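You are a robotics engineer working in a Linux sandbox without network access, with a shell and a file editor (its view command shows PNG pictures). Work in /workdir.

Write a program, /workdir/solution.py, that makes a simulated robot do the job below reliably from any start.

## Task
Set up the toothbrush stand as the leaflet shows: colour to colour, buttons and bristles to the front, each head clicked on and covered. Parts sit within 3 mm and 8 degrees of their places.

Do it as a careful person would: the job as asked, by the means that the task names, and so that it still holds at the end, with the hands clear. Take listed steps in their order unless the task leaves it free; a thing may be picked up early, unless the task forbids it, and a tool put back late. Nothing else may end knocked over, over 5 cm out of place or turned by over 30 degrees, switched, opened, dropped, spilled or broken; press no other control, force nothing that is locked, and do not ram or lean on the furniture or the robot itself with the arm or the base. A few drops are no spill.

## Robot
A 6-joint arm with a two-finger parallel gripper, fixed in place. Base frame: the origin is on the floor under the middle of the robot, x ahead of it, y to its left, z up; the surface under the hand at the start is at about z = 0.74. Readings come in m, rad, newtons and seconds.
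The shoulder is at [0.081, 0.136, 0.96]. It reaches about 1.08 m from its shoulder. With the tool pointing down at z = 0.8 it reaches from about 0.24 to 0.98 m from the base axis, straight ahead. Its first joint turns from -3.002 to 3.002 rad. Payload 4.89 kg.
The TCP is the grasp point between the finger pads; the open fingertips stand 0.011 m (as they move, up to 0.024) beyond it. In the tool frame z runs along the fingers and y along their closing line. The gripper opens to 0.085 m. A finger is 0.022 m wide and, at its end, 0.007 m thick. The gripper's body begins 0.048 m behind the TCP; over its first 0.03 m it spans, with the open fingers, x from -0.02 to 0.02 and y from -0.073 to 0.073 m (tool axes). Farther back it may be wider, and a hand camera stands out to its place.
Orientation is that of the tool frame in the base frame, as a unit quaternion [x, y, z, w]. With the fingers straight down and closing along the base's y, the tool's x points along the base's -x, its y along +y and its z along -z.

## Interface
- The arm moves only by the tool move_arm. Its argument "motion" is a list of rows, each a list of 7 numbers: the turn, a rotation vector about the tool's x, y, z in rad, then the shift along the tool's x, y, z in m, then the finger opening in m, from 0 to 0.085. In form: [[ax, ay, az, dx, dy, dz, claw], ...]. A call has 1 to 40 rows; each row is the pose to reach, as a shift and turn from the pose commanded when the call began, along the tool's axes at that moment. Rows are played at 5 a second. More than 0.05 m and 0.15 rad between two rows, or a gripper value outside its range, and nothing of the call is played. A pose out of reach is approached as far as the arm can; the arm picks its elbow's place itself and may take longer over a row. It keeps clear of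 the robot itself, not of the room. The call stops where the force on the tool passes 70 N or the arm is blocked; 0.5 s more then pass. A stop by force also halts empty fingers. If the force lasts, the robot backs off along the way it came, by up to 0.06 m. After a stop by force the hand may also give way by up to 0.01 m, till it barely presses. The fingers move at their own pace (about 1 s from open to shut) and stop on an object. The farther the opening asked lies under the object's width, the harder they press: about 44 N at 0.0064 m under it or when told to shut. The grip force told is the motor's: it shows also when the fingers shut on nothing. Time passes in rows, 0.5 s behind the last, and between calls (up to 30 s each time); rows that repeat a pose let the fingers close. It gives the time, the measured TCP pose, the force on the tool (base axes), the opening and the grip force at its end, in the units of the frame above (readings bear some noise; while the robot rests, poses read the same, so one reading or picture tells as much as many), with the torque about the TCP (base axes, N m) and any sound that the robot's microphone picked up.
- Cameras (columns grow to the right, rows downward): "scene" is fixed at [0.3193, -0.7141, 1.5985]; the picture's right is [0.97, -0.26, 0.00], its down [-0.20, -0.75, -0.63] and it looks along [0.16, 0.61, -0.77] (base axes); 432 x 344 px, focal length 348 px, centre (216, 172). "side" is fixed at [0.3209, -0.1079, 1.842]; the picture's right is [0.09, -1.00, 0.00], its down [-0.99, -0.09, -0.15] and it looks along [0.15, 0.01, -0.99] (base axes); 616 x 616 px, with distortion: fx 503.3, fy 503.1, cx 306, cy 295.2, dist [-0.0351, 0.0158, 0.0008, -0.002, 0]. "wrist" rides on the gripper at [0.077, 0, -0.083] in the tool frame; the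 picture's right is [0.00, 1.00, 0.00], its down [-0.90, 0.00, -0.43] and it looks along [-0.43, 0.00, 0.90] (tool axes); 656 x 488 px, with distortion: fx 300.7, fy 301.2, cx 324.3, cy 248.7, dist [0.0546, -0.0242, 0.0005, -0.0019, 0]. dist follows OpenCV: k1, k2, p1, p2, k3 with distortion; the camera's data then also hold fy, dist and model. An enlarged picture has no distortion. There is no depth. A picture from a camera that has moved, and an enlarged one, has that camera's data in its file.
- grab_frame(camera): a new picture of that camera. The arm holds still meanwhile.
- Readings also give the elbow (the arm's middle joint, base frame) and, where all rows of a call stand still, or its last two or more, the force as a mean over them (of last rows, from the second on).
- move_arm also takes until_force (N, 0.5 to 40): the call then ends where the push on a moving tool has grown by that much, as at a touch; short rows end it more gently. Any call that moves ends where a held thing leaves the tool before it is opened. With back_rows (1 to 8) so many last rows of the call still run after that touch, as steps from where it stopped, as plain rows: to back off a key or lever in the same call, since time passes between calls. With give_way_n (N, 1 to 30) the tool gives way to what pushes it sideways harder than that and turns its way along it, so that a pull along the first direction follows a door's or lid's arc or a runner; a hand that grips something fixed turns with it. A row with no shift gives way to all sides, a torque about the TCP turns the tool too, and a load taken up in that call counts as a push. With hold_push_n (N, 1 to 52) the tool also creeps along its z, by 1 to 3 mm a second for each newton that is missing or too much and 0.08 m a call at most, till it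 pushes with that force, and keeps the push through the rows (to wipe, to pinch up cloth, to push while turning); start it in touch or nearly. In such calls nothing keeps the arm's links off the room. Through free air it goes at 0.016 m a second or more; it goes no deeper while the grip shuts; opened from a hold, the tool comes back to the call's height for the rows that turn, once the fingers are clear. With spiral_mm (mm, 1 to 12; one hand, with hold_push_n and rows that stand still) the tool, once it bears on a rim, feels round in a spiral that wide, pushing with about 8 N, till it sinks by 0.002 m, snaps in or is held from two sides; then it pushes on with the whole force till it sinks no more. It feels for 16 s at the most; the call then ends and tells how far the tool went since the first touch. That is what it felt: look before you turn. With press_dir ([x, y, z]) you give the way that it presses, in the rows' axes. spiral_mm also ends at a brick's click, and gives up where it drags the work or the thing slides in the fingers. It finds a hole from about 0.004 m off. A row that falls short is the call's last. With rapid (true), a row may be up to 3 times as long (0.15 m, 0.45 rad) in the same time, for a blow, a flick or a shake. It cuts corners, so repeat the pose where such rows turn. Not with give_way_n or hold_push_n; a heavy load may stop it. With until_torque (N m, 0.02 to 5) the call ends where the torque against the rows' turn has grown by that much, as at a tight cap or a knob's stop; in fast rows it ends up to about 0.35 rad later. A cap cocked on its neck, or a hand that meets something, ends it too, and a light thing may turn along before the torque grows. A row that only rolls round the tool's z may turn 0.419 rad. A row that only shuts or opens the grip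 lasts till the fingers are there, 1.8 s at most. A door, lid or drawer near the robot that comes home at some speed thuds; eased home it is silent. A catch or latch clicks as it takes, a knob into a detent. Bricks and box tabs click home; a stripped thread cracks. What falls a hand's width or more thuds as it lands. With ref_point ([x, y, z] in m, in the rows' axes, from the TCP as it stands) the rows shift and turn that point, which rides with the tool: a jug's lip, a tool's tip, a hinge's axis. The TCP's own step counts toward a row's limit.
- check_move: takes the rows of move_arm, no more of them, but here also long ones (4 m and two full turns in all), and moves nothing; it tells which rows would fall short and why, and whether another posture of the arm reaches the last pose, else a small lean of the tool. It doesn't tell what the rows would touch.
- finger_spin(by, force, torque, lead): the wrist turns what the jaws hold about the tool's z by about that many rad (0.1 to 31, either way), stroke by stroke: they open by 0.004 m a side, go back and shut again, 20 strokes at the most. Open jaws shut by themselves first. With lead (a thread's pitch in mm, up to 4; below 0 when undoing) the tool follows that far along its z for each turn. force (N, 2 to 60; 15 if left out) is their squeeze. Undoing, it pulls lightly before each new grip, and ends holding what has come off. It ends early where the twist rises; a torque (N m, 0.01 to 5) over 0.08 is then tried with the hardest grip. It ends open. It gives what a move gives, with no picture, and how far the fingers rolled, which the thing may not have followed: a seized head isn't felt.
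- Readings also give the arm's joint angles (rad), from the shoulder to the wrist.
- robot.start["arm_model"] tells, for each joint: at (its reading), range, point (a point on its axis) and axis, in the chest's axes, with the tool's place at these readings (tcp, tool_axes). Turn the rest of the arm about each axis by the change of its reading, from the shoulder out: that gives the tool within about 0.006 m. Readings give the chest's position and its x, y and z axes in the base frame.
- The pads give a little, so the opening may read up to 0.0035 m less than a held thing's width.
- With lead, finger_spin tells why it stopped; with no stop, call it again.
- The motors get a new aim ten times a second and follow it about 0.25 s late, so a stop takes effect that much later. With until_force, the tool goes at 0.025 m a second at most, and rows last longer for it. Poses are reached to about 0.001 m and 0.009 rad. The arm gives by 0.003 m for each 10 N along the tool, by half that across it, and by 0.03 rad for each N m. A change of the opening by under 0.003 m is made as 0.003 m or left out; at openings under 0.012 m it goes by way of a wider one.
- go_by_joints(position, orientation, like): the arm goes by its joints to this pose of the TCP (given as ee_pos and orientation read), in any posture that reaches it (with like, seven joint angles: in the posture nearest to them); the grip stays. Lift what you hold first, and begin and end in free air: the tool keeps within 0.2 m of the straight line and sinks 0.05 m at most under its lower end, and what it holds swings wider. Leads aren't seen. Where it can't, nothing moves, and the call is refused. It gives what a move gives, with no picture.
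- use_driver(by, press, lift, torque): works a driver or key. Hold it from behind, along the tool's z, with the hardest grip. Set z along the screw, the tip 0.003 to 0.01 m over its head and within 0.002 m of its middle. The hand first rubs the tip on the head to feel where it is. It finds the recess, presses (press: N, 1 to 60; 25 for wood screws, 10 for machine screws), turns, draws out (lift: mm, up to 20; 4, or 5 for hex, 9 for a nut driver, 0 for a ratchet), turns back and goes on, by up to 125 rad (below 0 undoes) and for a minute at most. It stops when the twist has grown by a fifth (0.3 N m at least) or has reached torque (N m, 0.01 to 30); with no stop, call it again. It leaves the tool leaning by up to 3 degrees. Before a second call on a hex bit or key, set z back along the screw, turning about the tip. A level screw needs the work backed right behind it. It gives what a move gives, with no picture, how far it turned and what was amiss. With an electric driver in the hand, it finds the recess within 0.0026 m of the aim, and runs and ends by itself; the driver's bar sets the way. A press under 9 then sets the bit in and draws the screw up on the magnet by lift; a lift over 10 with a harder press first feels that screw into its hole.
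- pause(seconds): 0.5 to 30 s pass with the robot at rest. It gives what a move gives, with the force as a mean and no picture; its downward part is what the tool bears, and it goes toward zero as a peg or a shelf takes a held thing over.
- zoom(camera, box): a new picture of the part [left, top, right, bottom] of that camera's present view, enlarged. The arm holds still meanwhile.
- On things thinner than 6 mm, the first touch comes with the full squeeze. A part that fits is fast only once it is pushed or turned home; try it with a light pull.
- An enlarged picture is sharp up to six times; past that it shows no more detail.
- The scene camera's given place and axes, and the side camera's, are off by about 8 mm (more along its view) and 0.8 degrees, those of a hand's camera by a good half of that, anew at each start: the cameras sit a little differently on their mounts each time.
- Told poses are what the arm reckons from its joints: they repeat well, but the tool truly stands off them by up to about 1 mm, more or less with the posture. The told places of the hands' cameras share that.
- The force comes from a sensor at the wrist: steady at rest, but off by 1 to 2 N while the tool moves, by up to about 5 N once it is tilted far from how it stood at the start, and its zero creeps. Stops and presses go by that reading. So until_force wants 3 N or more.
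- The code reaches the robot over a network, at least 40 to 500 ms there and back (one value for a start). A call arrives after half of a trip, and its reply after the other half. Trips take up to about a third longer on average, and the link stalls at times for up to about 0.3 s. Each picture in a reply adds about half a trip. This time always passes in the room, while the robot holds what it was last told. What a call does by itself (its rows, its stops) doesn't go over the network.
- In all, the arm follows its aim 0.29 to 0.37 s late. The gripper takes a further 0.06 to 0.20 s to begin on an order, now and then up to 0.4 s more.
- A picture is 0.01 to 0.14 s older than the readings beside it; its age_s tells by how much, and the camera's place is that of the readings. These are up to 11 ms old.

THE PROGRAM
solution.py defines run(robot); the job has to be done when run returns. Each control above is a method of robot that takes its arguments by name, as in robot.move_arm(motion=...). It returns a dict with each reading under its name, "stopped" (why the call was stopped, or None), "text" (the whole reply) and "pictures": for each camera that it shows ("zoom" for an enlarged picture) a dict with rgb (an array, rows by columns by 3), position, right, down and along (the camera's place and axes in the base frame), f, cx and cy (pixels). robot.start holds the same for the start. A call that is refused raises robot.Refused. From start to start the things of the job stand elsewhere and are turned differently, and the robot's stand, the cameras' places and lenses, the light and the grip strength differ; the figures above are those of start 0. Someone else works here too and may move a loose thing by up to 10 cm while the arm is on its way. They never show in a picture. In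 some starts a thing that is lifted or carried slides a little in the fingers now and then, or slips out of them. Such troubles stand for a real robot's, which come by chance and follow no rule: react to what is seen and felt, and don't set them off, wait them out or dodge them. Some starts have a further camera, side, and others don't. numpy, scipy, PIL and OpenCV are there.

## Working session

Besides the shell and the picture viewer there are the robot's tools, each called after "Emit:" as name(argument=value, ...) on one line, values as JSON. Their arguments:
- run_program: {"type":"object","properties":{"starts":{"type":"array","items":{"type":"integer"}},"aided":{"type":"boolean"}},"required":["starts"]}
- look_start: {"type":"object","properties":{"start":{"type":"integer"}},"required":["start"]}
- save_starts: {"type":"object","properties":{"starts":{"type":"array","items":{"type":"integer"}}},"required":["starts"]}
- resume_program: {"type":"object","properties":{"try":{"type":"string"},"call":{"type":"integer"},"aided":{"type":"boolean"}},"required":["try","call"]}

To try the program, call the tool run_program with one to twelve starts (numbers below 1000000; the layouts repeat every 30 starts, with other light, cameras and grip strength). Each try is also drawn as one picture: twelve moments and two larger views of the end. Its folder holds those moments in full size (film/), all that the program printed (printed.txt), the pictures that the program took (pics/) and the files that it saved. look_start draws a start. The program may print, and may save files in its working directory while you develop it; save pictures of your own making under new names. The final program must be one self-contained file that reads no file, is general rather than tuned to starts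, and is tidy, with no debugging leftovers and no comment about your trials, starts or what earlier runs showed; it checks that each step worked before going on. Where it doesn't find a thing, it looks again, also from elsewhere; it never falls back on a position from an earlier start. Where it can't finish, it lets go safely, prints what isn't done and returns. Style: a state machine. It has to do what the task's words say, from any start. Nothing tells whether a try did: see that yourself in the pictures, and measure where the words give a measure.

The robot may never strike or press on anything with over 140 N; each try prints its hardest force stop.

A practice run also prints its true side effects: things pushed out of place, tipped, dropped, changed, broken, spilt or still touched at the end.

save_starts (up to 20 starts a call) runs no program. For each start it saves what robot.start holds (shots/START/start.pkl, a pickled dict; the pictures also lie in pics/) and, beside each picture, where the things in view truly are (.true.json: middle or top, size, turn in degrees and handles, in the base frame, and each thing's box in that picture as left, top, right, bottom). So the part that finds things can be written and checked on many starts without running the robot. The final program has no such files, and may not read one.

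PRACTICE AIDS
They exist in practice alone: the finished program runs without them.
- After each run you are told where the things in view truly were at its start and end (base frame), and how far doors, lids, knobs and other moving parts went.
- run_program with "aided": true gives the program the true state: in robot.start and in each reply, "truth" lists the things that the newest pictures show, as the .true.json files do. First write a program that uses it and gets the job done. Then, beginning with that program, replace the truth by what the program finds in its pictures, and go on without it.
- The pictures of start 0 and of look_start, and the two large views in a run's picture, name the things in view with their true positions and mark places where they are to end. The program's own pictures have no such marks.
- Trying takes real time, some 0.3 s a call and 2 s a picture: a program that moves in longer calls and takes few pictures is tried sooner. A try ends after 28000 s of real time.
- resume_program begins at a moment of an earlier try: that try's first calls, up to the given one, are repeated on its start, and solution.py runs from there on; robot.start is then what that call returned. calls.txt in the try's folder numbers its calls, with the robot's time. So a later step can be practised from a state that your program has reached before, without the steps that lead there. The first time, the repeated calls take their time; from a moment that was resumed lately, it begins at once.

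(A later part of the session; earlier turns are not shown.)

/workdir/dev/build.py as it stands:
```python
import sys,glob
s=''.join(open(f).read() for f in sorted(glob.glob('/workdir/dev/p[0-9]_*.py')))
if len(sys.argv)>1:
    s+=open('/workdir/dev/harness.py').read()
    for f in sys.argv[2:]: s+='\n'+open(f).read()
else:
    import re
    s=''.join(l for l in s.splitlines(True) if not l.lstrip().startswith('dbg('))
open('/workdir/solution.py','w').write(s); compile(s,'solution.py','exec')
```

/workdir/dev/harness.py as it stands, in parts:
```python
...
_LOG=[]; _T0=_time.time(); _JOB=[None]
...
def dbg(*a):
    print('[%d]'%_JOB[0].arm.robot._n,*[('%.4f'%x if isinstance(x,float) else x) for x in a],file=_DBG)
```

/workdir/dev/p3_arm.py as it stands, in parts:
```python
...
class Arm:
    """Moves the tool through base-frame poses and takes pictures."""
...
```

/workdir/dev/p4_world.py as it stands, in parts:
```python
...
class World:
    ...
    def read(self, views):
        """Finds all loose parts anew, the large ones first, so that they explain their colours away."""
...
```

View /workdir/runs/016_start14/film.png

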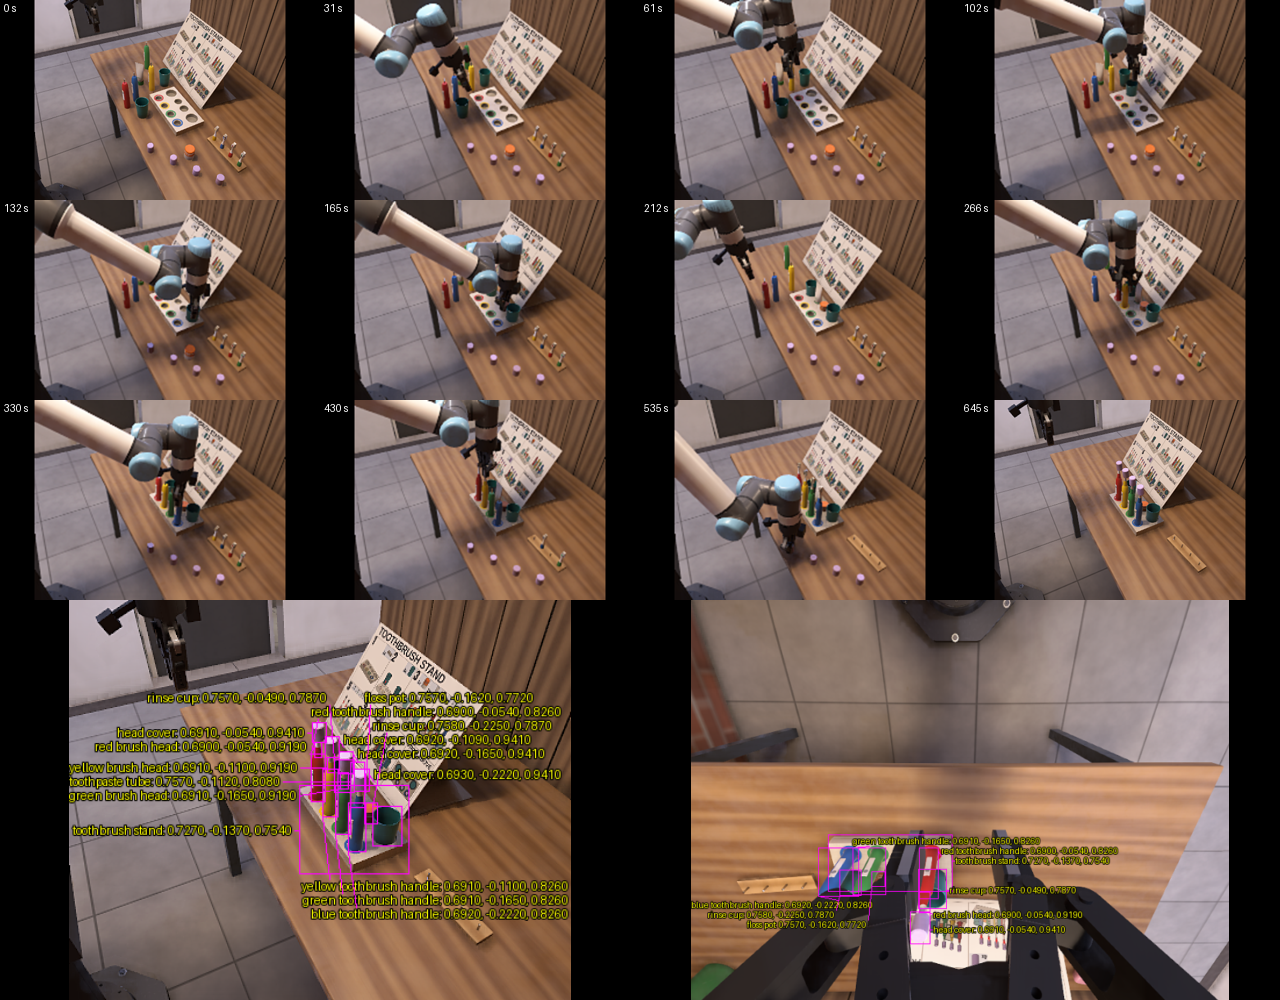

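```bash
cd /workdir && cp solution.py /tmp/sol_016.py; for s in 14 3; do echo "#### $s"; grep -v -e '   play' -e 'there?' runs/016_start$s/dbg.txt | grep -v -e '== ' | sed -n '22,400p' | cut -c1-140; done | head -150
```

```text
#### 14
[95]    VERIFY right floss True [0.0381 0.2163 0.    ] -0.0000
[97]    locate tube moved [-0.4977 -1.2113] at [0.6699 0.1109] yaw -58.2 share 0.6514 114 colour 0.9839
[97]    plan 0.1000 score 0.0119 az -58.1771 tilt 0.0000
[100]    locate tube moved [0.2495 0.0547] at [0.6702 0.111 ] yaw -58.2 share 0.5781 74 colour 0.7854
[110]    held tube foot [ 0.6791 -0.0781 -0.2267] turn [-0.3066 -0.1213  0.    ] share 0.7154 93
[110]    stand [ 0.2115 -0.322   0.    ] 1.0000 153
[114]    left -0.2272 stopped in row 13: the force on the tool changed by as much as was asked; the commanded pose now lies on the row's lin
[117]    locate tube moved [-0.5033  0.1419] at [ 0.7571 -0.1129] yaw -89.8 share 0.6900 69 colour 0.3809
[117]    VERIFY left tube True [-0.2918 -0.1801  0.    ] 0.0000
[119]    locate red handle moved [-0.3013 -0.1949] at [ 0.5514 -0.0172] yaw 0.0 share 0.7970 161 colour 0.7669
[119]    front -75.9010 0.9243 0.9615
[119]    locate red handle moved [0.0272 0.004 ] at [ 0.5514 -0.0172] yaw -76.2 share 0.7426 176 colour 0.7517
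[119]    plan 0.1140 score 0.0120 az -6.1984 tilt 0.0000
[122]    locate red handle moved [0.1789 0.0938] at [ 0.5516 -0.0171] yaw -76.3 share 0.6517 116 colour 0.6259
[128]    held red handle foot [-0.1398  0.2484 -0.8239] turn [-0.0856  0.2934 -0.0012] share 0.5882 100
[128]    stand [0.2711 0.0374 0.    ] 0.9358 175
[133]    left -0.8224 stopped in row 13: the force on the tool changed by as much as was asked; the commanded pose now lies on the row's lin
[136]    locate red handle moved [-0.4101 -0.7108] at [ 0.69   -0.0546] yaw -90.0 share 0.7248 108 colour 0.4538
[136]    front -89.4719 0.9012 0.9319
[136]    locate red handle moved [-0.0034 -0.0011] at [ 0.69   -0.0546] yaw -90.1 share 0.7200 108 colour 0.4514
[136]    VERIFY red handle True [-0.1424 -0.6745  0.    ] -0.3105
[138]    locate yellow handle moved [ 0.0298 -0.337 ] at [0.7011 0.0449] yaw 0.0 share 0.6468 130 colour 0.7952
[138]    front -102.2659 0.9247 0.9628
[138]    locate yellow handle moved [0.0073 0.0186] at [0.7011 0.0449] yaw -99.7 share 0.6498 154 colour 0.7768
[138]    plan 0.1265 score 0.0089 az 35.2723 tilt 0.0000
[141]    locate yellow handle moved [ 0.3647 -0.1149] at [0.7015 0.0448] yaw -101.8 share 0.6554 116 colour 0.7583
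[147]    held yellow handle foot [-0.0765  0.191  -0.0247] turn [-0.0412 -0.0689  0.0003] share 0.6488 109
[147]    stand [-0.1463  0.0403  0.    ] 0.9542 125
[149]    left -0.0248 stopped in row 13: the force on the tool changed by as much as was asked; the commanded pose now lies on the row's lin
[152]    locate yellow handle moved [ 0.616  -0.4309] at [ 0.6909 -0.1104] yaw -89.8 share 0.6824 101 colour 0.4406
[152]    front -91.3427 0.9135 0.7013
[152]    locate yellow handle moved [-0.0024 -0.0024] at [ 0.6909 -0.1104] yaw -89.8 share 0.6689 99 colour 0.4404
[152]    VERIFY yellow handle True [ 0.4673 -0.393   0.    ] -0.0575
[154]    locate green handle moved [-0.4133 -0.0885] at [0.7555 0.2197] yaw 0.0 share 0.6119 123 colour 0.7005
[154]    front -104.0467 0.9418 0.8645
[154]    locate green handle moved [ 0.0133 -0.023 ] at [0.7555 0.2197] yaw -103.6 share 0.6034 143 colour 0.6678
[154]    plan 0.1265 score 0.0089 az 31.4480 tilt 0.0000
[157]    locate green handle moved [ 0.1036 -0.0829] at [0.7556 0.2196] yaw -103.2 share 0.6927 124 colour 0.6209
[167]    held green handle foot [ 0.342   0.1909 -0.332 ] turn [-0.0887 -0.167   0.0007] share 0.5059 86
[167]    stand [-0.169 -0.011  0.   ] 0.9655 140
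[172]    left -0.2316 stopped in row 13: the force on the tool changed by as much as was asked; the commanded pose now lies on the row's lin
[175]    locate green handle moved [-0.0272 -0.3188] at [ 0.6904 -0.1663] yaw -89.1 share 0.6803 100 colour 0.3464
[175]    front -91.3180 0.8849 0.6881
[175]    locate green handle moved [0.017  0.0089] at [ 0.6905 -0.1663] yaw -89.1 share 0.6803 100 colour 0.3284
[175]    VERIFY green handle True [-0.1793 -0.321   0.    ] 0.6395
[177]    locate blue handle moved [-0.0718 -0.4233] at [0.6029 0.0057] yaw 0.0 share 0.7050 141 colour 0.8026
[177]    front -86.8710 0.8065 0.9989
[177]    locate blue handle moved [ 0.0145 -0.0055] at [0.6029 0.0057] yaw -86.5 share 0.7500 177 colour 0.7685
[177]    plan 0.1265 score 0.0090 az -41.4727 tilt 0.0000
[180]    locate blue handle moved [0.2793 0.1586] at [0.6032 0.0059] yaw -86.2 share 0.6102 108 colour 0.8066
[186]    held blue handle foot [-0.2935 -0.1378 -0.1056] turn [-0.2272  0.2631 -0.0007] share 0.5833 98
[186]    stand [ 0.4524 -0.1923  0.    ] 0.9485 92
[191]    left -0.5067 stopped in row 13: the force on the tool changed by as much as was asked; the commanded pose now lies on the row's lin
[194]    locate blue handle moved [ 0.2075 -0.4366] at [ 0.6915 -0.2226] yaw -89.5 share 0.6533 98 colour 0.5205
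[194]    front -88.3629 0.9124 0.6966
[194]    locate blue handle moved [-0.003   0.0001] at [ 0.6915 -0.2226] yaw -89.5 share 0.6467 97 colour 0.5205
[194]    VERIFY blue handle True [ 0.6568 -0.6287  0.    ] 0.2288
[196]    locate red head moved [ 0.4086 -0.2333] at [ 0.7915 -0.4347] yaw 0.0 share 0.8026 61 colour 0.9505
[196]    front -87.0466 0.7363 0.8494
[196]    locate red head moved [-0.0466 -0.0339] at [ 0.7915 -0.4347] yaw -87.0 share 0.5726 67 colour 1.0138
[196]    plan 0.0680 score 0.0100 az 2.9534 tilt 0.0000
[199]    locate red head moved [0.1983 0.1831] at [ 0.7917 -0.4345] yaw -87.0 share 0.6355 68 colour 0.7812
[209]    held red head foot [-0.6399  0.2831  1.3976] turn [0.1189 0.6438 0.0012] share 0.9730 72
[209]    locate red handle moved [-0.1377  0.0037] at [ 0.6899 -0.0546] yaw -90.0 share 0.5833 77 colour 0.5071
[214]    left 16.7883 stopped in row 6: the force on the tool changed by as much as was asked; the commanded pose now lies on the row's line
[222]    clicked 1.1885
[228]    locate red head moved [0.2185 0.2144] at [ 0.6901 -0.0544] yaw -89.8 share 0.6542 70 colour 0.5469
[228]    front -87.5071 0.8708 0.9986
[228]    locate red head moved [0.0017 0.0401] at [ 0.6901 -0.0544] yaw -87.5 share 0.5714 60 colour 0.4447
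[228]    VERIFY red head True [0.0824 0.2582 0.    ] 2.2458
[230]    locate yellow head moved [ 0.3728 -0.3027] at [ 0.7844 -0.3469] yaw 0.0 share 0.8182 63 colour 0.9294
[230]    front -89.4237 0.8845 0.9111
[230]    locate yellow head moved [-0.0582  0.0041] at [ 0.7843 -0.3469] yaw -89.4 share 0.6949 82 colour 0.9825
[230]    plan 0.0680 score 0.0101 az 0.5763 tilt 0.0000
[233]    locate yellow head moved [0.2707 0.0269] at [ 0.7846 -0.3469] yaw -89.4 share 0.6916 74 colour 0.7984
[240]    held yellow head foot [-0.3692  0.0498 -0.0573] turn [-0.0479  0.5451 -0.0011] share 0.8919 66
[240]    locate yellow handle moved [0.2309 0.114 ] at [ 0.6911 -0.1102] yaw -90.0 share 0.5950 72 colour 0.4295
[245]    left 15.2428 stopped in row 7: the force on the tool changed by as much as was asked; the commanded pose now lies on the row's line
[254]    clicked -0.6585
[261]    locate yellow head moved [-0.5415  0.2949] at [ 0.6906 -0.11  ] yaw -89.8 share 0.8077 84 colour 0.4279
[261]    front -88.5742 0.8182 0.9996
[261]    locate yellow head moved [ 0.0043 -0.0276] at [ 0.6906 -0.11  ] yaw -88.6 share 0.8058 83 colour 0.4247
[261]    VERIFY yellow head True [-0.3063  0.3813  0.    ] 1.1787
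[263]    locate green head moved [ 0.5858 -1.0501] at [ 0.7951 -0.4784] yaw 0.0 share 0.8182 63 colour 0.9512
[263]    front -87.4009 0.9105 0.8270
[263]    locate green head moved [-0.0832 -0.0261] at [ 0.7951 -0.4785] yaw -87.4 share 0.5299 62 colour 0.9913
[263]    plan 0.0680 score 0.0116 az 2.5991 tilt 0.0000
[266]    locate green head moved [0.0386 0.388 ] at [ 0.7951 -0.4781] yaw -87.4 share 0.5794 62 colour 0.7467
[272]    held green head foot [-0.4479  0.171   0.5228] turn [ 0.0499  0.589  -0.    ] share 0.9054 67
[272]    locate green handle moved [0.4362 0.4727] at [ 0.6909 -0.1658] yaw -90.3 share 0.5547 71 colour 0.4611
[277]    left 15.5187 stopped in row 7: the force on the tool changed by as much as was asked; the commanded pose now lies on the row's line
[285]    clicked 0.2192
[291]    locate green head moved [-0.2086 -0.1128] at [ 0.6907 -0.1659] yaw -89.8 share 0.6038 64 colour 0.4936
[291]    front -88.4340 0.9091 0.9996
[291]    locate green head moved [-0.0036 -0.0004] at [ 0.6907 -0.1659] yaw -88.4 share 0.4952 52 colour 0.4800
[291]    VERIFY green head True [0.2241 0.3595 0.    ] 1.3189
[293]    locate blue head moved [-0.0202  0.1876] at [ 0.7879 -0.3907] yaw 0.0 share 0.8052 62 colour 0.9256
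[293]    front -83.7760 0.9699 0.8447
[293]    locate blue head moved [-0.0615  0.01  ] at [ 0.7878 -0.3907] yaw -83.8 share 0.5556 65 colour 0.9483
[293]    plan 0.0680 score 0.0119 az 6.2240 tilt 0.0000
[296]    locate blue head moved [0.1064 0.0703] at [ 0.788  -0.3906] yaw -83.8 share 0.6944 75 colour 0.7522
[302]    held blue head foot [-0.492   0.2007  1.5208] turn [-0.0241  0.595  -0.0013] share 0.9589 70
[302]    locate blue handle moved [-0.1985 -0.1794] at [ 0.6913 -0.2228] yaw -89.7 share 0.6308 82 colour 0.5207
[307]    left 16.5162 stopped in row 7: the force on the tool changed by as much as was asked; the commanded pose now lies on the row's line
[314]    clicked 1.3154
[319]    locate blue head moved [0.1568 0.1293] at [ 0.6915 -0.2226] yaw -89.8 share 0.6442 67 colour 0.4539
[319]    front -91.3529 0.9107 0.9996
[319]    locate blue head moved [-0.0283  0.0022] at [ 0.6915 -0.2226] yaw -91.4 share 0.5534 57 colour 0.4523
[319]    VERIFY blue head True [-0.07   -0.0478  0.    ] -1.6000
[319]    plan 0.0290 score 0.0064 az -45.0000 tilt 0.0000
[322]    locate cover moved [ 0.6311 -0.5577] at [ 0.5451 -0.2785] yaw 0.0 share 0.9659 85 colour 0.9352
[328]    held cover foot [ 0.4468  0.3395 -1.0148] turn [0.0142 0.1747 0.0001] share 0.7959 39
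[328]    locate red head moved [ 0.4528 -0.1718] at [ 0.6906 -0.0546] yaw -87.5 share 0.8718 68 colour 0.5115
[333]    left -0.1123 stopped in row 17: the force on the tool changed by as much as was asked; the commanded pose now lies on the row's lin
[336]    locate cover moved [-0.1266  0.2403] at [ 0.6904 -0.0543] yaw 30.2 share 0.5341 47 colour 0.8076
[336]    VERIFY red cover True [0.3262 0.0684 0.    ] 0.0000
[336]    plan 0.0290 score 0.0064 az -45.0000 tilt 0.0000
[339]    locate cover moved [0.6588 0.261 ] at [ 0.5967 -0.3615] yaw 0.0 share 0.9773 86 colour 0.9297
[346]    held cover foot [ 0.329   0.3874 -1.0217] turn [0.0127 0.3278 0.0006] share 0.9800 49
[346]    locate yellow head moved [0.7198 0.0149] at [ 0.6913 -0.11  ] yaw -88.6 share 0.8158 62 colour 0.5520
[351]    left -0.5186 stopped in row 17: the force on the tool changed by as much as was asked; the commanded pose now lies on the row's lin
[354]    locate cover moved [-1.3041  0.8871] at [ 0.69   -0.1091] yaw 0.2 share 0.4483 39 colour 0.8358
[354]    VERIFY yellow cover False [0.7198 0.0149 0.    ] -0.0000
[354]    plan 0.0290 score 0.0064 az -45.0000 tilt 0.0000
[357]    locate cover moved [0.9445 0.1655] at [ 0.6459 -0.4338] yaw 0.0 share 0.9886 87 colour 0.9339
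[363]    held cover foot [ 0.15    0.2676 -1.027 ] turn [ 0.0749  0.4127 -0.0026] share 0.9808 51
[363]    locate green head moved [ 0.326  -0.1805] at [ 0.691  -0.1661] yaw -88.4 share 0.7089 56 colour 0.5396
[366]    left -0.4270 stopped in row 17: the force on the tool changed by as much as was asked; the commanded pose now lies on the row's lin
[369]    locate cover moved [-0.1346  0.7477] at [ 0.6909 -0.1654] yaw 0.2 share 0.4773 42 colour 0.7716
[369]    VERIFY green cover False [ 0.326  -0.1805  0.    ] -0.0000
[369]    plan 0.0290 score 0.0064 az -45.0000 tilt 0.0000
[372]    locate cover moved [0.0531 0.2331] at [ 0.6978 -0.4967] yaw 0.0 share 0.9773 86 colour 0.9286
[378]    held cover foot [ 0.4034  0.3549 -0.8764] turn [-0.0393  0.1164  0.0001] share 0.9615 50
[378]    locate blue head moved [ 0.1964 -0.1866] at [ 0.6917 -0.2228] yaw -91.4 share 0.7067 53 colour 0.4272
[382]    left -0.1750 stopped in row 17: the force on the tool changed by as much as was asked; the commanded pose now lies on the row's lin
[385]    locate cover moved [-0.2935  0.2987] at [ 0.6914 -0.2225] yaw 15.2 share 0.5517 48 colour 0.8708
[385]    VERIFY blue cover True [-0.0972  0.112   0.    ] -0.0000
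#### 3
[93]    VERIFY right floss True [-0.0504 -0.566   0.    ] -0.0000
[95]    locate tube moved [ 1.0757 -2.2213] at [0.476  0.2123] yaw 73.3 share 0.7414 129 colour 0.8162
[95]    plan 0.1000 score 0.0119 az 73.2736 tilt 0.0000
[98]    locate tube moved [ 0.4888 -0.1954] at [0.4765 0.2121] yaw 73.3 share 0.7045 93 colour 0.1278
[109]    held tube foot [ 0.1315 -0.2931  1.3529] turn [ 0.0759  0.0342 -0.0002] share 0.6103 83
[109]    stand [-0.2537 -0.3099  0.    ] 1.0000 163
[112]    left 1.5619 stopped in row 13: the force on the tool changed by as much as was asked; the commanded pose now lies on the row's line
[115]    locate tube moved [-0.1473 -0.8193] at [ 0.6139 -0.0943] yaw -84.6 share 0.7041 69 colour 0.4195
[115]    VERIFY left tube True [-0.401  -1.1293  0.    ] 0.0000
[117]    locate red handle moved [-0.1649  0.8539] at [0.4323 0.028 ] yaw 0.0 share 0.6100 122 colour 0.7093
[117]    front -79.9545 0.9052 0.9952
```

```bash
cd /workdir && cat >> dev/harness.py <<'E'
_TRUE={}
def _note(reply):
    T=reply.get('truth') if isinstance(reply,dict) else None
    if not T: return
    _JOB[0]._truth=T
    for t in T:
        if 'centre' not in t: continue
        c=np.array(t['centre']); old=_TRUE.setdefault(t['name'],[])
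        if not any(np.linalg.norm(c-o)<0.0025 for o in old):
            if old and _JOB[0].arm.robot._n>36: dbg('   TRUE',t['name'],c,t.get('yaw'),{k:v for k,v in t.items() if k not in('name','centre','yaw','box','size','handles')} or '')
            old.append(c)
_pic=Arm.picture
def _picture(self,*a,**k):
    r=self.robot
    class Spy:
        def __getattr__(s,n):
            f=getattr(r,n)
            if n not in('grab_frame','zoom'): return f
            def g(**kw):
                out=f(**kw); _JOB[0]._truth=None; _note(out); return out
            return g
    self.robot=Spy()
    try: v=_pic(self,*a,**k)
    finally: self.robot=r
    _LOG[-1]['truth']=getattr(_JOB[0],'_truth',None)
    return v
Arm.picture=_picture
E
python3 dev/build.py debug; python3 -c "
import json,glob
print(open(sorted(glob.glob('/workdir/shots/0/pics/*.true.json'))[0]).read()[:700])"
```

```text
{"time_s": 0.0, "things": [{"name": "toothbrush stand", "centre": [0.543, -0.132, 0.754], "size": [0.25, 0.13, 0.028], "yaw": -102.0, "tilt": 0, "foot_top_z": [0.74, 0.768], "box": [209, 155, 261, 230]}, {"name": "red toothbrush handle", "centre": [0.398, 0.15, 0.818], "size": [0.028, 0.028, 0.157], "yaw": -45.0, "tilt": 0, "foot_top_z": [0.74, 0.897], "box": [159, 102, 171, 141]}, {"name": "head cover", "centre": [0.389, -0.216, 0.756], "size": [0.025, 0.025, 0.033], "yaw": -54.0, "tilt": 0, "foot_top_z": [0.74, 0.773], "box": [184, 219, 193, 232]}, {"name": "yellow toothbrush handle", "centre": [0.404, -0.028, 0.818], "size": [0.028, 0.028, 0.157], "yaw": -137.0, "tilt": 0, "foot_top_z": [
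```

Emit:
run_program(starts=[30,31,32,34,35,36,37,38], aided=true)

```text
start 30: the program ran to its end; ended at 309 s after 173 calls; force stops 0; side effects: dental green is still touched; picture: runs/017_start30/film.png
truly, at the start (base frame, m): toothbrush stand middle [0.543, -0.132, 0.754], turned -102.0 degrees; red toothbrush handle middle [0.398, 0.15, 0.818], turned -45.0 degrees; head cover middle [0.389, -0.216, 0.756], turned -54.0 degrees; yellow toothbrush handle middle [0.404, -0.028, 0.818], turned -137.0 degrees; head cover middle [0.512, -0.392, 0.756], turned -89.0 degrees; green toothbrush handle middle [0.496, 0.261, 0.818], turned -67.0 degrees; head cover middle [0.44, -0.311, 0.756], turned -91.0 degrees; blue toothbrush handle middle [0.493, 0.052, 0.818], turned -107.0 degrees; head cover middle [0.347, -0.439, 0.756], turned -84.0 degrees; rinse cup middle [0.396, 0.28, 0.779], turned -42.0 degrees; toothpaste tube middle [0.631, 0.109, 0.8], turned -4.0 degrees; floss pot middle [0.404, -0.135, 0.764], turned -158.0 degrees; rinse cup middle [0.51, -0.476, 0.779], turned 94.0 degrees; red brush head middle [0.702, -0.354, 0.786], turned -79.0 degrees; yellow brush head middle [0.685, -0.268, 0.786], turned -79.0 degrees; green brush head middle [0.71, -0.398, 0.786], turned -79.0 degrees
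truly, at the end (base frame, m): toothbrush stand middle [0.543, -0.132, 0.754], turned -102.0 degrees; red toothbrush handle middle [0.524, -0.042, 0.826], turned -102.0 degrees; head cover middle [0.389, -0.216, 0.756], turned -54.0 degrees; yellow toothbrush handle middle [0.514, -0.097, 0.826], turned -102.0 degrees; head cover middle [0.512, -0.392, 0.756], turned -89.0 degrees; green toothbrush handle middle [0.501, -0.152, 0.853], turned -101.0 degrees; head cover middle [0.44, -0.311, 0.756], turned -91.0 degrees; blue toothbrush handle middle [0.493, 0.052, 0.818], turned -107.0 degrees; head cover middle [0.347, -0.439, 0.756], turned -84.0 degrees; rinse cup middle [0.554, -0.224, 0.787], turned -98.0 degrees; toothpaste tube middle [0.578, -0.114, 0.808], turned -103.0 degrees; floss pot middle [0.568, -0.162, 0.772], turned -179.0 degrees; rinse cup middle [0.591, -0.052, 0.787], turned 128.0 degrees; red brush head middle [0.702, -0.354, 0.786], turned -79.0 degrees; yellow brush head middle [0.685, -0.268, 0.786], turned -79.0 degrees; green brush head middle [0.71, -0.398, 0.786], turned -79.0 degrees
aim: the green handle doesn't show in the fingers
pictures 50 real 285 s

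start 31: the program ran to its end; ended at 335 s after 173 calls; force stops 0; side effects: dental yellow is still touched; picture: runs/017_start31/film.png
truly, at the start (base frame, m): toothbrush stand middle [0.677, -0.154, 0.754], turned -89.0 degrees; red toothbrush handle middle [0.696, 0.137, 0.818], turned -88.0 degrees; head cover middle [0.526, -0.282, 0.756], turned -62.0 degrees; yellow toothbrush handle middle [0.526, -0.026, 0.818], turned -73.0 degrees; head cover middle [0.593, -0.358, 0.756], turned 117.0 degrees; green toothbrush handle middle [0.591, 0.193, 0.818], turned -81.0 degrees; head cover middle [0.629, -0.507, 0.756], turned -59.0 degrees; blue toothbrush handle middle [0.647, 0.101, 0.818], turned -107.0 degrees; head cover middle [0.504, -0.488, 0.756], turned -52.0 degrees; rinse cup middle [0.698, 0.229, 0.779], turned -129.0 degrees; toothpaste tube middle [0.807, 0.01, 0.8], turned -92.0 degrees; floss pot middle [0.622, -0.428, 0.764], turned -78.0 degrees; rinse cup middle [0.546, -0.144, 0.779], turned -43.0 degrees; red brush head middle [0.747, -0.472, 0.786], turned -58.0 degrees; yellow brush head middle [0.7, -0.398, 0.786], turned -58.0 degrees; green brush head middle [0.771, -0.509, 0.786], turned -58.0 degrees
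truly, at the end (base frame, m): toothbrush stand middle [0.677, -0.154, 0.754], turned -89.0 degrees; red toothbrush handle middle [0.638, -0.07, 0.826], turned -93.0 degrees; head cover middle [0.526, -0.282, 0.756], turned -62.0 degrees; yellow toothbrush handle middle [0.639, -0.127, 0.865], turned -89.0 degrees; head cover middle [0.593, -0.358, 0.756], turned 117.0 degrees; green toothbrush handle middle [0.591, 0.193, 0.818], turned -81.0 degrees; head cover middle [0.629, -0.507, 0.756], turned -59.0 degrees; blue toothbrush handle middle [0.647, 0.101, 0.818], turned -107.0 degrees; head cover middle [0.504, -0.488, 0.756], turned -52.0 degrees; rinse cup middle [0.708, -0.241, 0.787], turned 157.0 degrees; toothpaste tube middle [0.707, -0.128, 0.808], turned -89.0 degrees; floss pot middle [0.706, -0.178, 0.772], turned -92.0 degrees; rinse cup middle [0.706, -0.065, 0.787], turned -26.0 degrees; red brush head middle [0.747, -0.472, 0.786], turned -58.0 degrees; yellow brush head middle [0.7, -0.398, 0.786], turned -58.0 degrees; green brush head middle [0.771, -0.509, 0.786], turned -58.0 degrees
carry: the arm was stopped: stopped in row 3: the held thing left the tool; the commanded pose is now the measured one
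aim: the yellow handle doesn't show in the fingers
pictures 55 real 298 s

start 32: the program ran to its end; ended at 266 s after 148 calls; force stops 0; side effects: dental yellow is still touched; picture: runs/017_start32/film.png
truly, at the start (base frame, m): toothbrush stand middle [0.601, -0.036, 0.754], turned 147.0 degrees; red toothbrush handle middle [0.582, 0.206, 0.818], turned -88.0 degrees; head cover middle [0.46, -0.236, 0.756], turned -87.0 degrees; yellow toothbrush handle middle [0.667, 0.131, 0.818], turned -127.0 degrees; head cover middle [0.405, -0.223, 0.756], turned -26.0 degrees; green toothbrush handle middle [0.638, 0.311, 0.818], turned -29.0 degrees; head cover middle [0.469, -0.325, 0.756], turned 92.0 degrees; blue toothbrush handle middle [0.439, 0.17, 0.818], turned -106.0 degrees; head cover middle [0.478, -0.414, 0.756], turned -60.0 degrees; rinse cup middle [0.817, 0.196, 0.779], turned -145.0 degrees; toothpaste tube middle [0.56, 0.28, 0.8], turned 26.0 degrees; floss pot middle [0.749, -0.226, 0.764], turned -25.0 degrees; rinse cup middle [0.638, -0.42, 0.779], turned 168.0 degrees; red brush head middle [0.626, -0.285, 0.786], turned -79.0 degrees; yellow brush head middle [0.609, -0.199, 0.786], turned -79.0 degrees; green brush head middle [0.635, -0.329, 0.786], turned -79.0 degrees
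truly, at the end (base frame, m): toothbrush stand middle [0.601, -0.036, 0.754], turned 147.0 degrees; red toothbrush handle middle [0.692, -0.051, 0.826], turned 146.0 degrees; head cover middle [0.46, -0.236, 0.756], turned -87.0 degrees; yellow toothbrush handle middle [0.645, -0.021, 0.862], turned 146.0 degrees; head cover middle [0.405, -0.223, 0.756], turned -26.0 degrees; green toothbrush handle middle [0.638, 0.311, 0.818], turned -29.0 degrees; head cover middle [0.469, -0.325, 0.756], turned 92.0 degrees; blue toothbrush handle middle [0.439, 0.17, 0.818], turned -106.0 degrees; head cover middle [0.478, -0.414, 0.756], turned -60.0 degrees; rinse cup middle [0.658, -0.109, 0.787], turned -164.0 degrees; toothpaste tube middle [0.605, -0.074, 0.808], turned -33.0 degrees; floss pot middle [0.564, -0.047, 0.772], turned 2.0 degrees; rinse cup middle [0.511, -0.012, 0.787], turned -170.0 degrees; red brush head middle [0.626, -0.285, 0.786], turned -79.0 degrees; yellow brush head middle [0.609, -0.199, 0.786], turned -79.0 degrees; green brush head middle [0.635, -0.329, 0.786], turned -79.0 degrees
aim: the yellow handle doesn't show in the fingers
pictures 45 real 251 s

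start 34: the program ran to its end; ended at 853 s after 526 calls; force stops 0; side effects: none; picture: runs/017_start34/film.png
truly, at the start (base frame, m): toothbrush stand middle [0.697, -0.12, 0.754], turned -86.0 degrees; red toothbrush handle middle [0.591, 0.153, 0.818], turned -68.0 degrees; head cover middle [0.645, -0.3, 0.756], turned 97.0 degrees; yellow toothbrush handle middle [0.746, 0.105, 0.818], turned -146.0 degrees; head cover middle [0.511, -0.329, 0.756], turned -90.0 degrees; green toothbrush handle middle [0.704, 0.171, 0.818], turned -36.0 degrees; head cover middle [0.634, -0.357, 0.756], turned -98.0 degrees; blue toothbrush handle middle [0.622, 0.062, 0.818], turned -101.0 degrees; head cover middle [0.597, -0.499, 0.756], turned -104.0 degrees; rinse cup middle [0.542, -0.151, 0.779], turned -129.0 degrees; toothpaste tube middle [0.708, 0.328, 0.8], turned 133.0 degrees; floss pot middle [0.81, -0.258, 0.764], turned 20.0 degrees; rinse cup middle [0.813, -0.427, 0.779], turned -138.0 degrees; red brush head middle [0.738, -0.426, 0.786], turned -89.0 degrees; yellow brush head middle [0.736, -0.338, 0.786], turned -89.0 degrees; green brush head middle [0.739, -0.47, 0.786], turned -89.0 degrees
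truly, at the end (base frame, m): toothbrush stand middle [0.697, -0.12, 0.754], turned -86.0 degrees; red toothbrush handle middle [0.655, -0.039, 0.826], turned -82.0 degrees; head cover middle [0.656, -0.039, 0.941], turned 130.0 degrees; yellow toothbrush handle middle [0.658, -0.095, 0.826], turned -87.0 degrees; head cover middle [0.511, -0.329, 0.756], turned -90.0 degrees; green toothbrush handle middle [0.661, -0.151, 0.826], turned -86.0 degrees; head cover middle [0.659, -0.095, 0.941], turned -80.0 degrees; blue toothbrush handle middle [0.666, -0.207, 0.826], turned -87.0 degrees; head cover middle [0.662, -0.151, 0.941], turned -86.0 degrees; rinse cup middle [0.721, -0.03, 0.787], turned -122.0 degrees; toothpaste tube middle [0.725, -0.093, 0.808], turned 94.0 degrees; floss pot middle [0.728, -0.143, 0.772], turned -5.0 degrees; rinse cup middle [0.732, -0.206, 0.787], turned -120.0 degrees; red brush head middle [0.655, -0.039, 0.919], turned -86.0 degrees; yellow brush head middle [0.658, -0.095, 0.919], turned -86.0 degrees; green brush head middle [0.661, -0.151, 0.919], turned -85.0 degrees
approach: the cup isn't where it was
approach: the blue head isn't where it was
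approach: the blue head isn't where it was
approach: there is no room to take the cover
approach: there is no room to take the cover
approach: there is no room to take the cover
approach: there is no room to take the cover
approach: there is no room to take the cover
Not done: blue cover
pictures 149 real 699 s

start 35: the program ran to its end; ended at 126 s after 69 calls; force stops 0; side effects: dental cup is still touched; picture: runs/017_start35/film.png
truly, at the start (base frame, m): toothbrush stand middle [0.599, -0.029, 0.754], turned -90.0 degrees; red toothbrush handle middle [0.632, 0.217, 0.818], turned -67.0 degrees; head cover middle [0.467, -0.22, 0.756], turned -100.0 degrees; yellow toothbrush handle middle [0.662, 0.154, 0.818], turned -117.0 degrees; head cover middle [0.523, -0.261, 0.756], turned -35.0 degrees; green toothbrush handle middle [0.636, 0.291, 0.818], turned -50.0 degrees; head cover middle [0.525, -0.341, 0.756], turned -76.0 degrees; blue toothbrush handle middle [0.48, 0.103, 0.818], turned -72.0 degrees; head cover middle [0.461, -0.334, 0.756], turned -112.0 degrees; rinse cup middle [0.591, 0.378, 0.779], turned 135.0 degrees; toothpaste tube middle [0.721, -0.04, 0.8], turned 114.0 degrees; floss pot middle [0.572, -0.419, 0.764], turned 69.0 degrees; rinse cup middle [0.42, -0.064, 0.779], turned 49.0 degrees; red brush head middle [0.649, -0.291, 0.786], turned -116.0 degrees; yellow brush head middle [0.688, -0.212, 0.786], turned -116.0 degrees; green brush head middle [0.63, -0.331, 0.786], turned -116.0 degrees
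truly, at the end (base frame, m): toothbrush stand middle [0.599, -0.029, 0.754], turned -90.0 degrees; red toothbrush handle middle [0.632, 0.217, 0.818], turned -67.0 degrees; head cover middle [0.467, -0.22, 0.756], turned -100.0 degrees; yellow toothbrush handle middle [0.662, 0.154, 0.818], turned -117.0 degrees; head cover middle [0.523, -0.261, 0.756], turned -35.0 degrees; green toothbrush handle middle [0.636, 0.291, 0.818], turned -50.0 degrees; head cover middle [0.525, -0.341, 0.756], turned -76.0 degrees; blue toothbrush handle middle [0.48, 0.103, 0.818], turned -72.0 degrees; head cover middle [0.461, -0.334, 0.756], turned -112.0 degrees; rinse cup middle [0.631, -0.117, 0.818], turned 73.0 degrees; toothpaste tube middle [0.721, -0.04, 0.8], turned 114.0 degrees; floss pot middle [0.572, -0.419, 0.764], turned 69.0 degrees; rinse cup middle [0.629, 0.059, 0.787], turned 64.0 degrees; red brush head middle [0.649, -0.291, 0.786], turned -116.0 degrees; yellow brush head middle [0.688, -0.212, 0.786], turned -116.0 degrees; green brush head middle [0.63, -0.331, 0.786], turned -116.0 degrees
aim: the cup doesn't show in the fingers
pictures 26 real 129 s

start 36: the program ran to its end; ended at 646 s after 399 calls; force stops 0; side effects: none; picture: runs/017_start36/film.png
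truly, at the start (base frame, m): toothbrush stand middle [0.559, 0.011, 0.754], turned -100.0 degrees; red toothbrush handle middle [0.398, 0.165, 0.818], turned -72.0 degrees; head cover middle [0.518, -0.23, 0.756], turned -82.0 degrees; yellow toothbrush handle middle [0.524, 0.213, 0.818], turned -134.0 degrees; head cover middle [0.582, -0.272, 0.756], turned -116.0 degrees; green toothbrush handle middle [0.596, 0.323, 0.818], turned -64.0 degrees; head cover middle [0.416, -0.263, 0.756], turned -99.0 degrees; blue toothbrush handle middle [0.432, 0.103, 0.818], turned -101.0 degrees; head cover middle [0.437, -0.41, 0.756], turned -127.0 degrees; rinse cup middle [0.809, 0.242, 0.779], turned 115.0 degrees; toothpaste tube middle [0.689, 0.178, 0.8], turned 93.0 degrees; floss pot middle [0.52, -0.367, 0.764], turned 96.0 degrees; rinse cup middle [0.615, -0.376, 0.779], turned 6.0 degrees; red brush head middle [0.717, -0.184, 0.786], turned -102.0 degrees; yellow brush head middle [0.735, -0.098, 0.786], turned -102.0 degrees; green brush head middle [0.708, -0.227, 0.786], turned -102.0 degrees
truly, at the end (base frame, m): toothbrush stand middle [0.559, 0.01, 0.754], turned -100.0 degrees; red toothbrush handle middle [0.537, 0.1, 0.826], turned -100.0 degrees; head cover middle [0.539, 0.1, 0.941], turned -46.0 degrees; yellow toothbrush handle middle [0.527, 0.045, 0.826], turned -100.0 degrees; head cover middle [0.528, 0.044, 0.942], turned -81.0 degrees; green toothbrush handle middle [0.518, -0.01, 0.826], turned -100.0 degrees; head cover middle [0.519, -0.01, 0.941], turned -93.0 degrees; blue toothbrush handle middle [0.507, -0.066, 0.826], turned -100.0 degrees; head cover middle [0.508, -0.066, 0.941], turned -107.0 degrees; rinse cup middle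 [0.604, 0.091, 0.787], turned 91.0 degrees; toothpaste tube middle [0.593, 0.03, 0.808], turned -101.0 degrees; floss pot middle [0.584, -0.019, 0.772], turned 72.0 degrees; rinse cup middle [0.572, -0.082, 0.787], turned 26.0 degrees; red brush head middle [0.537, 0.1, 0.919], turned -102.0 degrees; yellow brush head middle [0.527, 0.045, 0.919], turned -99.0 degrees; green brush head middle [0.518, -0.01, 0.919], turned -101.0 degrees
The stand is set up.
pictures 93 real 577 s

start 37: the program ran to its end; ended at 467 s after 280 calls; force stops 0; side effects: dental blue is still touched; picture: runs/017_start37/film.png
truly, at the start (base frame, m): toothbrush stand middle [0.617, -0.09, 0.754], turned 108.0 degrees; red toothbrush handle middle [0.466, 0.171, 0.818], turned -84.0 degrees; head cover middle [0.503, -0.295, 0.756], turned -66.0 degrees; yellow toothbrush handle middle [0.602, 0.127, 0.818], turned -135.0 degrees; head cover middle [0.494, -0.35, 0.756], turned -112.0 degrees; green toothbrush handle middle [0.487, 0.239, 0.818], turned -59.0 degrees; head cover middle [0.488, -0.411, 0.756], turned -70.0 degrees; blue toothbrush handle middle [0.448, 0.071, 0.818], turned -103.0 degrees; head cover middle [0.482, -0.501, 0.756], turned -112.0 degrees; rinse cup middle [0.429, -0.023, 0.779], turned -143.0 degrees; toothpaste tube middle [0.809, 0.16, 0.8], turned 45.0 degrees; floss pot middle [0.563, -0.496, 0.764], turned 104.0 degrees; rinse cup middle [0.79, -0.116, 0.779], turned 26.0 degrees; red brush head middle [0.586, -0.385, 0.786], turned -80.0 degrees; yellow brush head middle [0.571, -0.298, 0.786], turned -80.0 degrees; green brush head middle [0.593, -0.428, 0.786], turned -80.0 degrees
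truly, at the end (base frame, m): toothbrush stand middle [0.617, -0.09, 0.754], turned 108.0 degrees; red toothbrush handle middle [0.678, -0.159, 0.826], turned 108.0 degrees; head cover middle [0.503, -0.295, 0.756], turned -66.0 degrees; yellow toothbrush handle middle [0.66, -0.105, 0.826], turned 107.0 degrees; head cover middle [0.494, -0.35, 0.756], turned -112.0 degrees; green toothbrush handle middle [0.643, -0.051, 0.826], turned 108.0 degrees; head cover middle [0.488, -0.411, 0.756], turned -70.0 degrees; blue toothbrush handle middle [0.626, 0.002, 0.865], turned 108.0 degrees; head cover middle [0.482, -0.501, 0.756], turned -112.0 degrees; rinse cup middle [0.561, -0.015, 0.787], turned -125.0 degrees; toothpaste tube middle [0.774, 0.228, 0.752], turned -1.0 degrees; floss pot middle [0.58, -0.075, 0.772], turned 123.0 degrees; rinse cup middle [0.615, -0.183, 0.787], turned 14.0 degrees; red brush head middle [0.586, -0.385, 0.786], turned -80.0 degrees; yellow brush head middle [0.571, -0.298, 0.786], turned -80.0 degrees; green brush head middle [0.593, -0.428, 0.786], turned -80.0 degrees
carry: the arm was stopped: stopped in row 8: the held thing left the tool; the commanded pose is now the measured one
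inspect: the tube isn't where it was
inspect: the tube isn't where it was
inspect: the tube isn't where it was
inspect: the tube isn't where it was
aim: the blue handle doesn't show in the fingers
pictures 93 real 391 s

start 38: the program ran to its end; ended at 666 s after 413 calls; force stops 0; side effects: none; picture: runs/017_start38/film.png
truly, at the start (base frame, m): toothbrush stand middle [0.621, -0.039, 0.754], turned -86.0 degrees; red toothbrush handle middle [0.636, 0.205, 0.818], turned -60.0 degrees; head cover middle [0.639, -0.264, 0.756], turned -60.0 degrees; yellow toothbrush handle middle [0.779, 0.115, 0.818], turned -130.0 degrees; head cover middle [0.559, -0.279, 0.756], turned 11.0 degrees; green toothbrush handle middle [0.583, 0.264, 0.818], turned -95.0 degrees; head cover middle [0.678, -0.214, 0.756], turned 88.0 degrees; blue toothbrush handle middle [0.511, 0.116, 0.818], turned -108.0 degrees; head cover middle [0.652, -0.371, 0.756], turned -93.0 degrees; rinse cup middle [0.787, 0.024, 0.779], turned -35.0 degrees; toothpaste tube middle [0.721, 0.196, 0.8], turned -5.0 degrees; floss pot middle [0.502, -0.193, 0.764], turned -8.0 degrees; rinse cup middle [0.884, -0.378, 0.779], turned -15.0 degrees; red brush head middle [0.788, -0.297, 0.786], turned -72.0 degrees; yellow brush head middle [0.761, -0.214, 0.786], turned -72.0 degrees; green brush head middle [0.802, -0.339, 0.786], turned -72.0 degrees
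truly, at the end (base frame, m): toothbrush stand middle [0.621, -0.039, 0.754], turned -86.0 degrees; red toothbrush handle middle [0.578, 0.042, 0.826], turned -86.0 degrees; head cover middle [0.583, -0.013, 0.941], turned -56.0 degrees; yellow toothbrush handle middle [0.582, -0.014, 0.826], turned -86.0 degrees; head cover middle [0.588, -0.069, 0.941], turned 16.0 degrees; green toothbrush handle middle [0.587, -0.069, 0.826], turned -86.0 degrees; head cover middle [0.579, 0.042, 0.941], turned 152.0 degrees; blue toothbrush handle middle [0.591, -0.125, 0.826], turned -86.0 degrees; head cover middle [0.592, -0.125, 0.941], turned -89.0 degrees; rinse cup middle [0.644, 0.051, 0.787], turned -15.0 degrees; toothpaste tube middle [0.649, -0.012, 0.808], turned -85.0 degrees; floss pot middle [0.653, -0.061, 0.772], turned -20.0 degrees; rinse cup middle [0.657, -0.124, 0.787], turned -10.0 degrees; red brush head middle [0.578, 0.042, 0.919], turned -85.0 degrees; yellow brush head middle [0.582, -0.014, 0.919], turned -85.0 degrees; green brush head middle [0.587, -0.069, 0.919], turned -84.0 degrees
The stand is set up.
pictures 94 real 607 s
```

```bash
cd /workdir; for s in 30 31 32 35; do echo "### $s"; tail -n 14 runs/017_start$s/dbg.txt | cut -c1-170; done; echo '### 31 slip'; grep -B8 -A6 'TROUBLE CARRY' runs/017_start31/dbg.txt | cut -c1-170;  echo '### 37 slip'; grep -B8 -A8 'TROUBLE CARRY' runs/017_start37/dbg.txt | cut -c1-170
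```

```text
### 30
[166]    play 14 {'until_force': 5} [0.4951 0.2606 0.8667] F [0.6, 0.2, 1.0] w 0.0380 g 0.0000  
[167]    play 2  [0.4947 0.2617 0.8666] F [0.3, 0.3, 0.6] w 0.0380 g 0.1000  
[168]    play 2  [0.4952 0.2608 0.8658] F [0.4, 0.4, 0.7] w 0.0380 g 0.1000  
[169]    play 2  [0.4953 0.2607 0.8666] F [0.7, 0.4, 0.6] w 0.0380 g 0.0000  
[170]    play 2  [0.495  0.2615 0.8667] F [0.6, 0.2, -0.3] w 0.0380 g 0.2000  
[171]    play 2  [0.495  0.2616 0.8668] F [0.3, 0.5, -0.4] w 0.0265 g 22.6000  
[171] == CARRY green handle t 301.9000
[172]    play 3  [0.4946 0.2614 0.8818] F [0.7, -0.2, -0.8] w 0.0248 g 18.0000  
[173]    play 20  [ 0.5008 -0.151   0.9163] F [0.2, 0.2, -0.8] w 0.0248 g 17.8000  
[173] == AIM green handle t 308.9000
[174]    TRUE green toothbrush handle [ 0.501 -0.152  0.853] -101.0000 {'tilt': 0, 'foot_top_z': [0.774, 0.932]}
[174]    held green handle foot [-2.6902 -0.54   -0.5096] turn [-0.0248  1.1539 -0.0031] share 0.3902 64
[174] !! TROUBLE AIM the green handle doesn't show in the fingers
[174] == RECOVER green handle t 308.9000
### 31
[166]    play 14 {'until_force': 5} [ 0.526  -0.0264  0.8668] F [0.6, 0.1, 0.2] w 0.0378 g 0.1000  
[167]    play 2  [ 0.526  -0.0264  0.8669] F [1.1, 0.2, -0.1] w 0.0378 g 0.0000  
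[168]    play 2  [ 0.5261 -0.0263  0.8657] F [0.3, 0.5, 0.3] w 0.0378 g 0.1000  
[169]    play 2  [ 0.5259 -0.0264  0.8669] F [0.6, 0.6, 0.5] w 0.0378 g 0.2000  
[170]    play 2  [ 0.5259 -0.0262  0.8668] F [0.3, 0.4, 1.0] w 0.0378 g 0.2000  
[171]    play 2  [ 0.5259 -0.0262  0.8669] F [0.1, 0.5, 1.1] w 0.0265 g 27.1000  
[171] == CARRY yellow handle t 329.6000
[172]    play 3  [ 0.5268 -0.0265  0.8819] F [0.1, 0.5, -1.8] w 0.0265 g 27.3000  
[173]    play 13  [ 0.6391 -0.1261  0.9163] F [0.0, 0.3, -0.7] w 0.0261 g 25.6000  
[173] == AIM yellow handle t 334.8000
[174]    TRUE yellow toothbrush handle [ 0.639 -0.127  0.865] -89.0000 {'tilt': 0, 'foot_top_z': [0.786, 0.943]}
[174]    held yellow handle foot [-0.8467 -0.6685 -0.7252] turn [-0.0179  0.2747 -0.0015] share 0.4393 76
[174] !! TROUBLE AIM the yellow handle doesn't show in the fingers
[174] == RECOVER yellow handle t 334.8000
### 32
[141]    play 14 {'until_force': 5} [0.6672 0.1309 0.8658] F [0.2, 0.2, 0.4] w 0.0381 g 0.1000  
[142]    play 2  [0.6671 0.1308 0.8658] F [0.2, 0.0, 0.4] w 0.0381 g 0.1000  
[143]    play 2  [0.6671 0.131  0.8657] F [0.2, 0.2, -0.1] w 0.0381 g 0.0000  
[144]    play 2  [0.6671 0.1309 0.8658] F [0.6, 0.6, 0.2] w 0.0381 g 0.0000  
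[145]    play 2  [0.6676 0.1309 0.867 ] F [0.1, -0.1, 0.1] w 0.0381 g 0.1000  
[146]    play 2  [0.6676 0.1309 0.867 ] F [-0.1, 0.2, -0.1] w 0.0263 g 20.3000  
[146] == CARRY yellow handle t 258.6000
[147]    play 3  [0.6671 0.1308 0.8816] F [0.3, 0.1, -1.5] w 0.0263 g 20.3000  
[148]    play 23  [ 0.6449 -0.0211  0.9165] F [-0.1, 0.5, -0.7] w 0.0255 g 19.0000  
[148] == AIM yellow handle t 265.5000
[149]    TRUE yellow toothbrush handle [ 0.645 -0.021  0.862] 146.0000 {'tilt': 0, 'foot_top_z': [0.783, 0.94]}
[149]    held yellow handle foot [-2.0115  0.2536  0.1272] turn [0.1617 0.99   0.0025] share 0.3929 66
[149] !! TROUBLE AIM the yellow handle doesn't show in the fingers
[149] == RECOVER yellow handle t 265.5000
### 35
[62]    play 9 {'until_force': 5} [0.5914 0.3783 0.8082] F [0.3, 0.2, -0.5] w 0.0713 g 0.1000  
[63]    play 2  [0.5915 0.3781 0.8074] F [0.5, -0.1, -0.5] w 0.0713 g 0.1000  
[64]    play 2  [0.5915 0.3782 0.8086] F [0.2, -0.1, -0.9] w 0.0713 g 0.1000  
[65]    play 2  [0.5917 0.3784 0.8075] F [-0.1, 0.1, -0.8] w 0.0713 g 0.0000  
[66]    play 2  [0.5914 0.3783 0.8075] F [0.2, 0.0, -0.5] w 0.0713 g 0.0000  
[67]    play 2  [0.5914 0.3784 0.8087] F [0.1, -0.4, 1.6] w 0.0543 g 17.6000  
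[67] == CARRY right cup t 118.6000
[68]    play 3  [0.5912 0.3782 0.8234] F [0.0, -0.2, -0.9] w 0.0543 g 18.6000  
[69]    play 21  [ 0.631  -0.1175  0.8586] F [0.3, -0.5, -0.7] w 0.0543 g 17.2000  
[69] == AIM right cup t 125.2000
[70]    TRUE rinse cup [ 0.631 -0.117  0.818] 73.0000 {'tilt': 0, 'foot_top_z': [0.779, 0.857]}
[70]    held cup foot [-1.2362  0.4756  0.2486] turn [0.0027 0.4968 0.0012] share 0.2275 53
[70] !! TROUBLE AIM the cup doesn't show in the fingers
[70] == RECOVER right cup t 125.2000
### 31 slip
[96]    there? tube 0.7026
[97]    locate tube moved [-0.4837 -0.0555] at [0.8062 0.0109] yaw 89.0 share 0.7842 109 colour 0.8273
[97] == GRASP left tube t 189.5000
[98]    play 2  [0.8061 0.0112 0.8905] F [0.4, 0.6, 1.1] w 0.0304 g 0.2000  
[99]    play 12 {'until_force': 5} [0.8063 0.0111 0.84  ] F [0.3, 1.0, 0.3] w 0.0304 g 0.0000  
[100]    play 2  [0.8063 0.011  0.8401] F [0.3, 1.0, 0.3] w 0.0164 g 17.4000  
[100] == CARRY left tube t 197.8000
[101]    play 3  [0.8064 0.011  0.8547] F [0.1, -0.2, -0.3] w 0.0129 g 0.8000 stopped in row 3: the held thing left the tool; the commanded pose is  
[101] !! TROUBLE CARRY the arm was stopped: stopped in row 3: the held thing left the tool; the commanded pose is now the measured one
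[101] == RECOVER left tube t 199.3000
[102]    play 2  [0.8064 0.011  0.8547] F [0.3, -0.3, 0.1] w 0.0308 g 0.0000  
[103]    play 5  [0.8066 0.0108 0.9346] F [-0.1, 0.0, 0.3] w 0.0308 g 0.1000  
[103] == SURVEY left tube t 203.1000
[104]    play 18  [ 0.4522 -0.0792  1.0801] F [0.4, 0.2, 0.7] w 0.0850 g 0.1000  
[105]    TRUE toothpaste tube [0.803 0.01  0.8  ] -91.0000 {'tilt': 0, 'foot_top_z': [0.74, 0.86]}
### 37 slip
[106]    play 2  [0.8087 0.1587 0.8397] F [-0.3, 0.4, 0.2] w 0.0308 g 0.1000  
[107]    play 2  [0.8074 0.1585 0.8405] F [-0.6, 0.5, 0.0] w 0.0308 g 0.2000  
[108]    play 2  [0.809  0.1592 0.8397] F [0.3, 0.2, 0.2] w 0.0308 g 0.0000  
[109]    play 2  [0.8091 0.1593 0.8398] F [-0.2, 0.2, -0.1] w 0.0165 g 21.3000  
[109] == CARRY left tube t 172.2000
[110]    play 3  [0.809  0.1592 0.8545] F [-0.5, 0.2, -1.3] w 0.0165 g 21.6000  
[111]    play 27  [0.767  0.103  0.9994] F [-0.6, 1.0, 0.0] w 0.0123 g 0.0000 stopped in row 8: the held thing left the tool; the commanded pose is   thud
stopped in row 8: the held thing l
[111] !! TROUBLE CARRY the arm was stopped: stopped in row 8: the held thing left the tool; the commanded pose is now the measured one
[111] == RECOVER left tube t 175.7000
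[112]    play 2  [0.7669 0.1027 0.9997] F [-0.7, 0.5, 0.3] w 0.0304 g 0.1000  
[113]    play 6  [0.767  0.1026 1.0793] F [-0.6, -0.5, -0.2] w 0.0304 g 0.0000  
[113] == SURVEY left tube t 179.1000
[114]    play 11  [ 0.4533 -0.0801  1.0794] F [-0.2, 0.5, 0.0] w 0.0851 g 0.1000  
[115]    TRUE toothpaste tube [0.774 0.228 0.752] -1.0000 {'tilt': 95, 'foot_top_z': [0.725, 0.78]}
[116]    play 9  [ 0.307  -0.3422  1.0806] F [0.1, 1.2, -0.4] w 0.0851 g 0.1000  
[118]    play 8  [ 0.5211 -0.4677  1.0795] F [-0.6, 0.8, 0.2] w 0.0851 g 0.1000  
```

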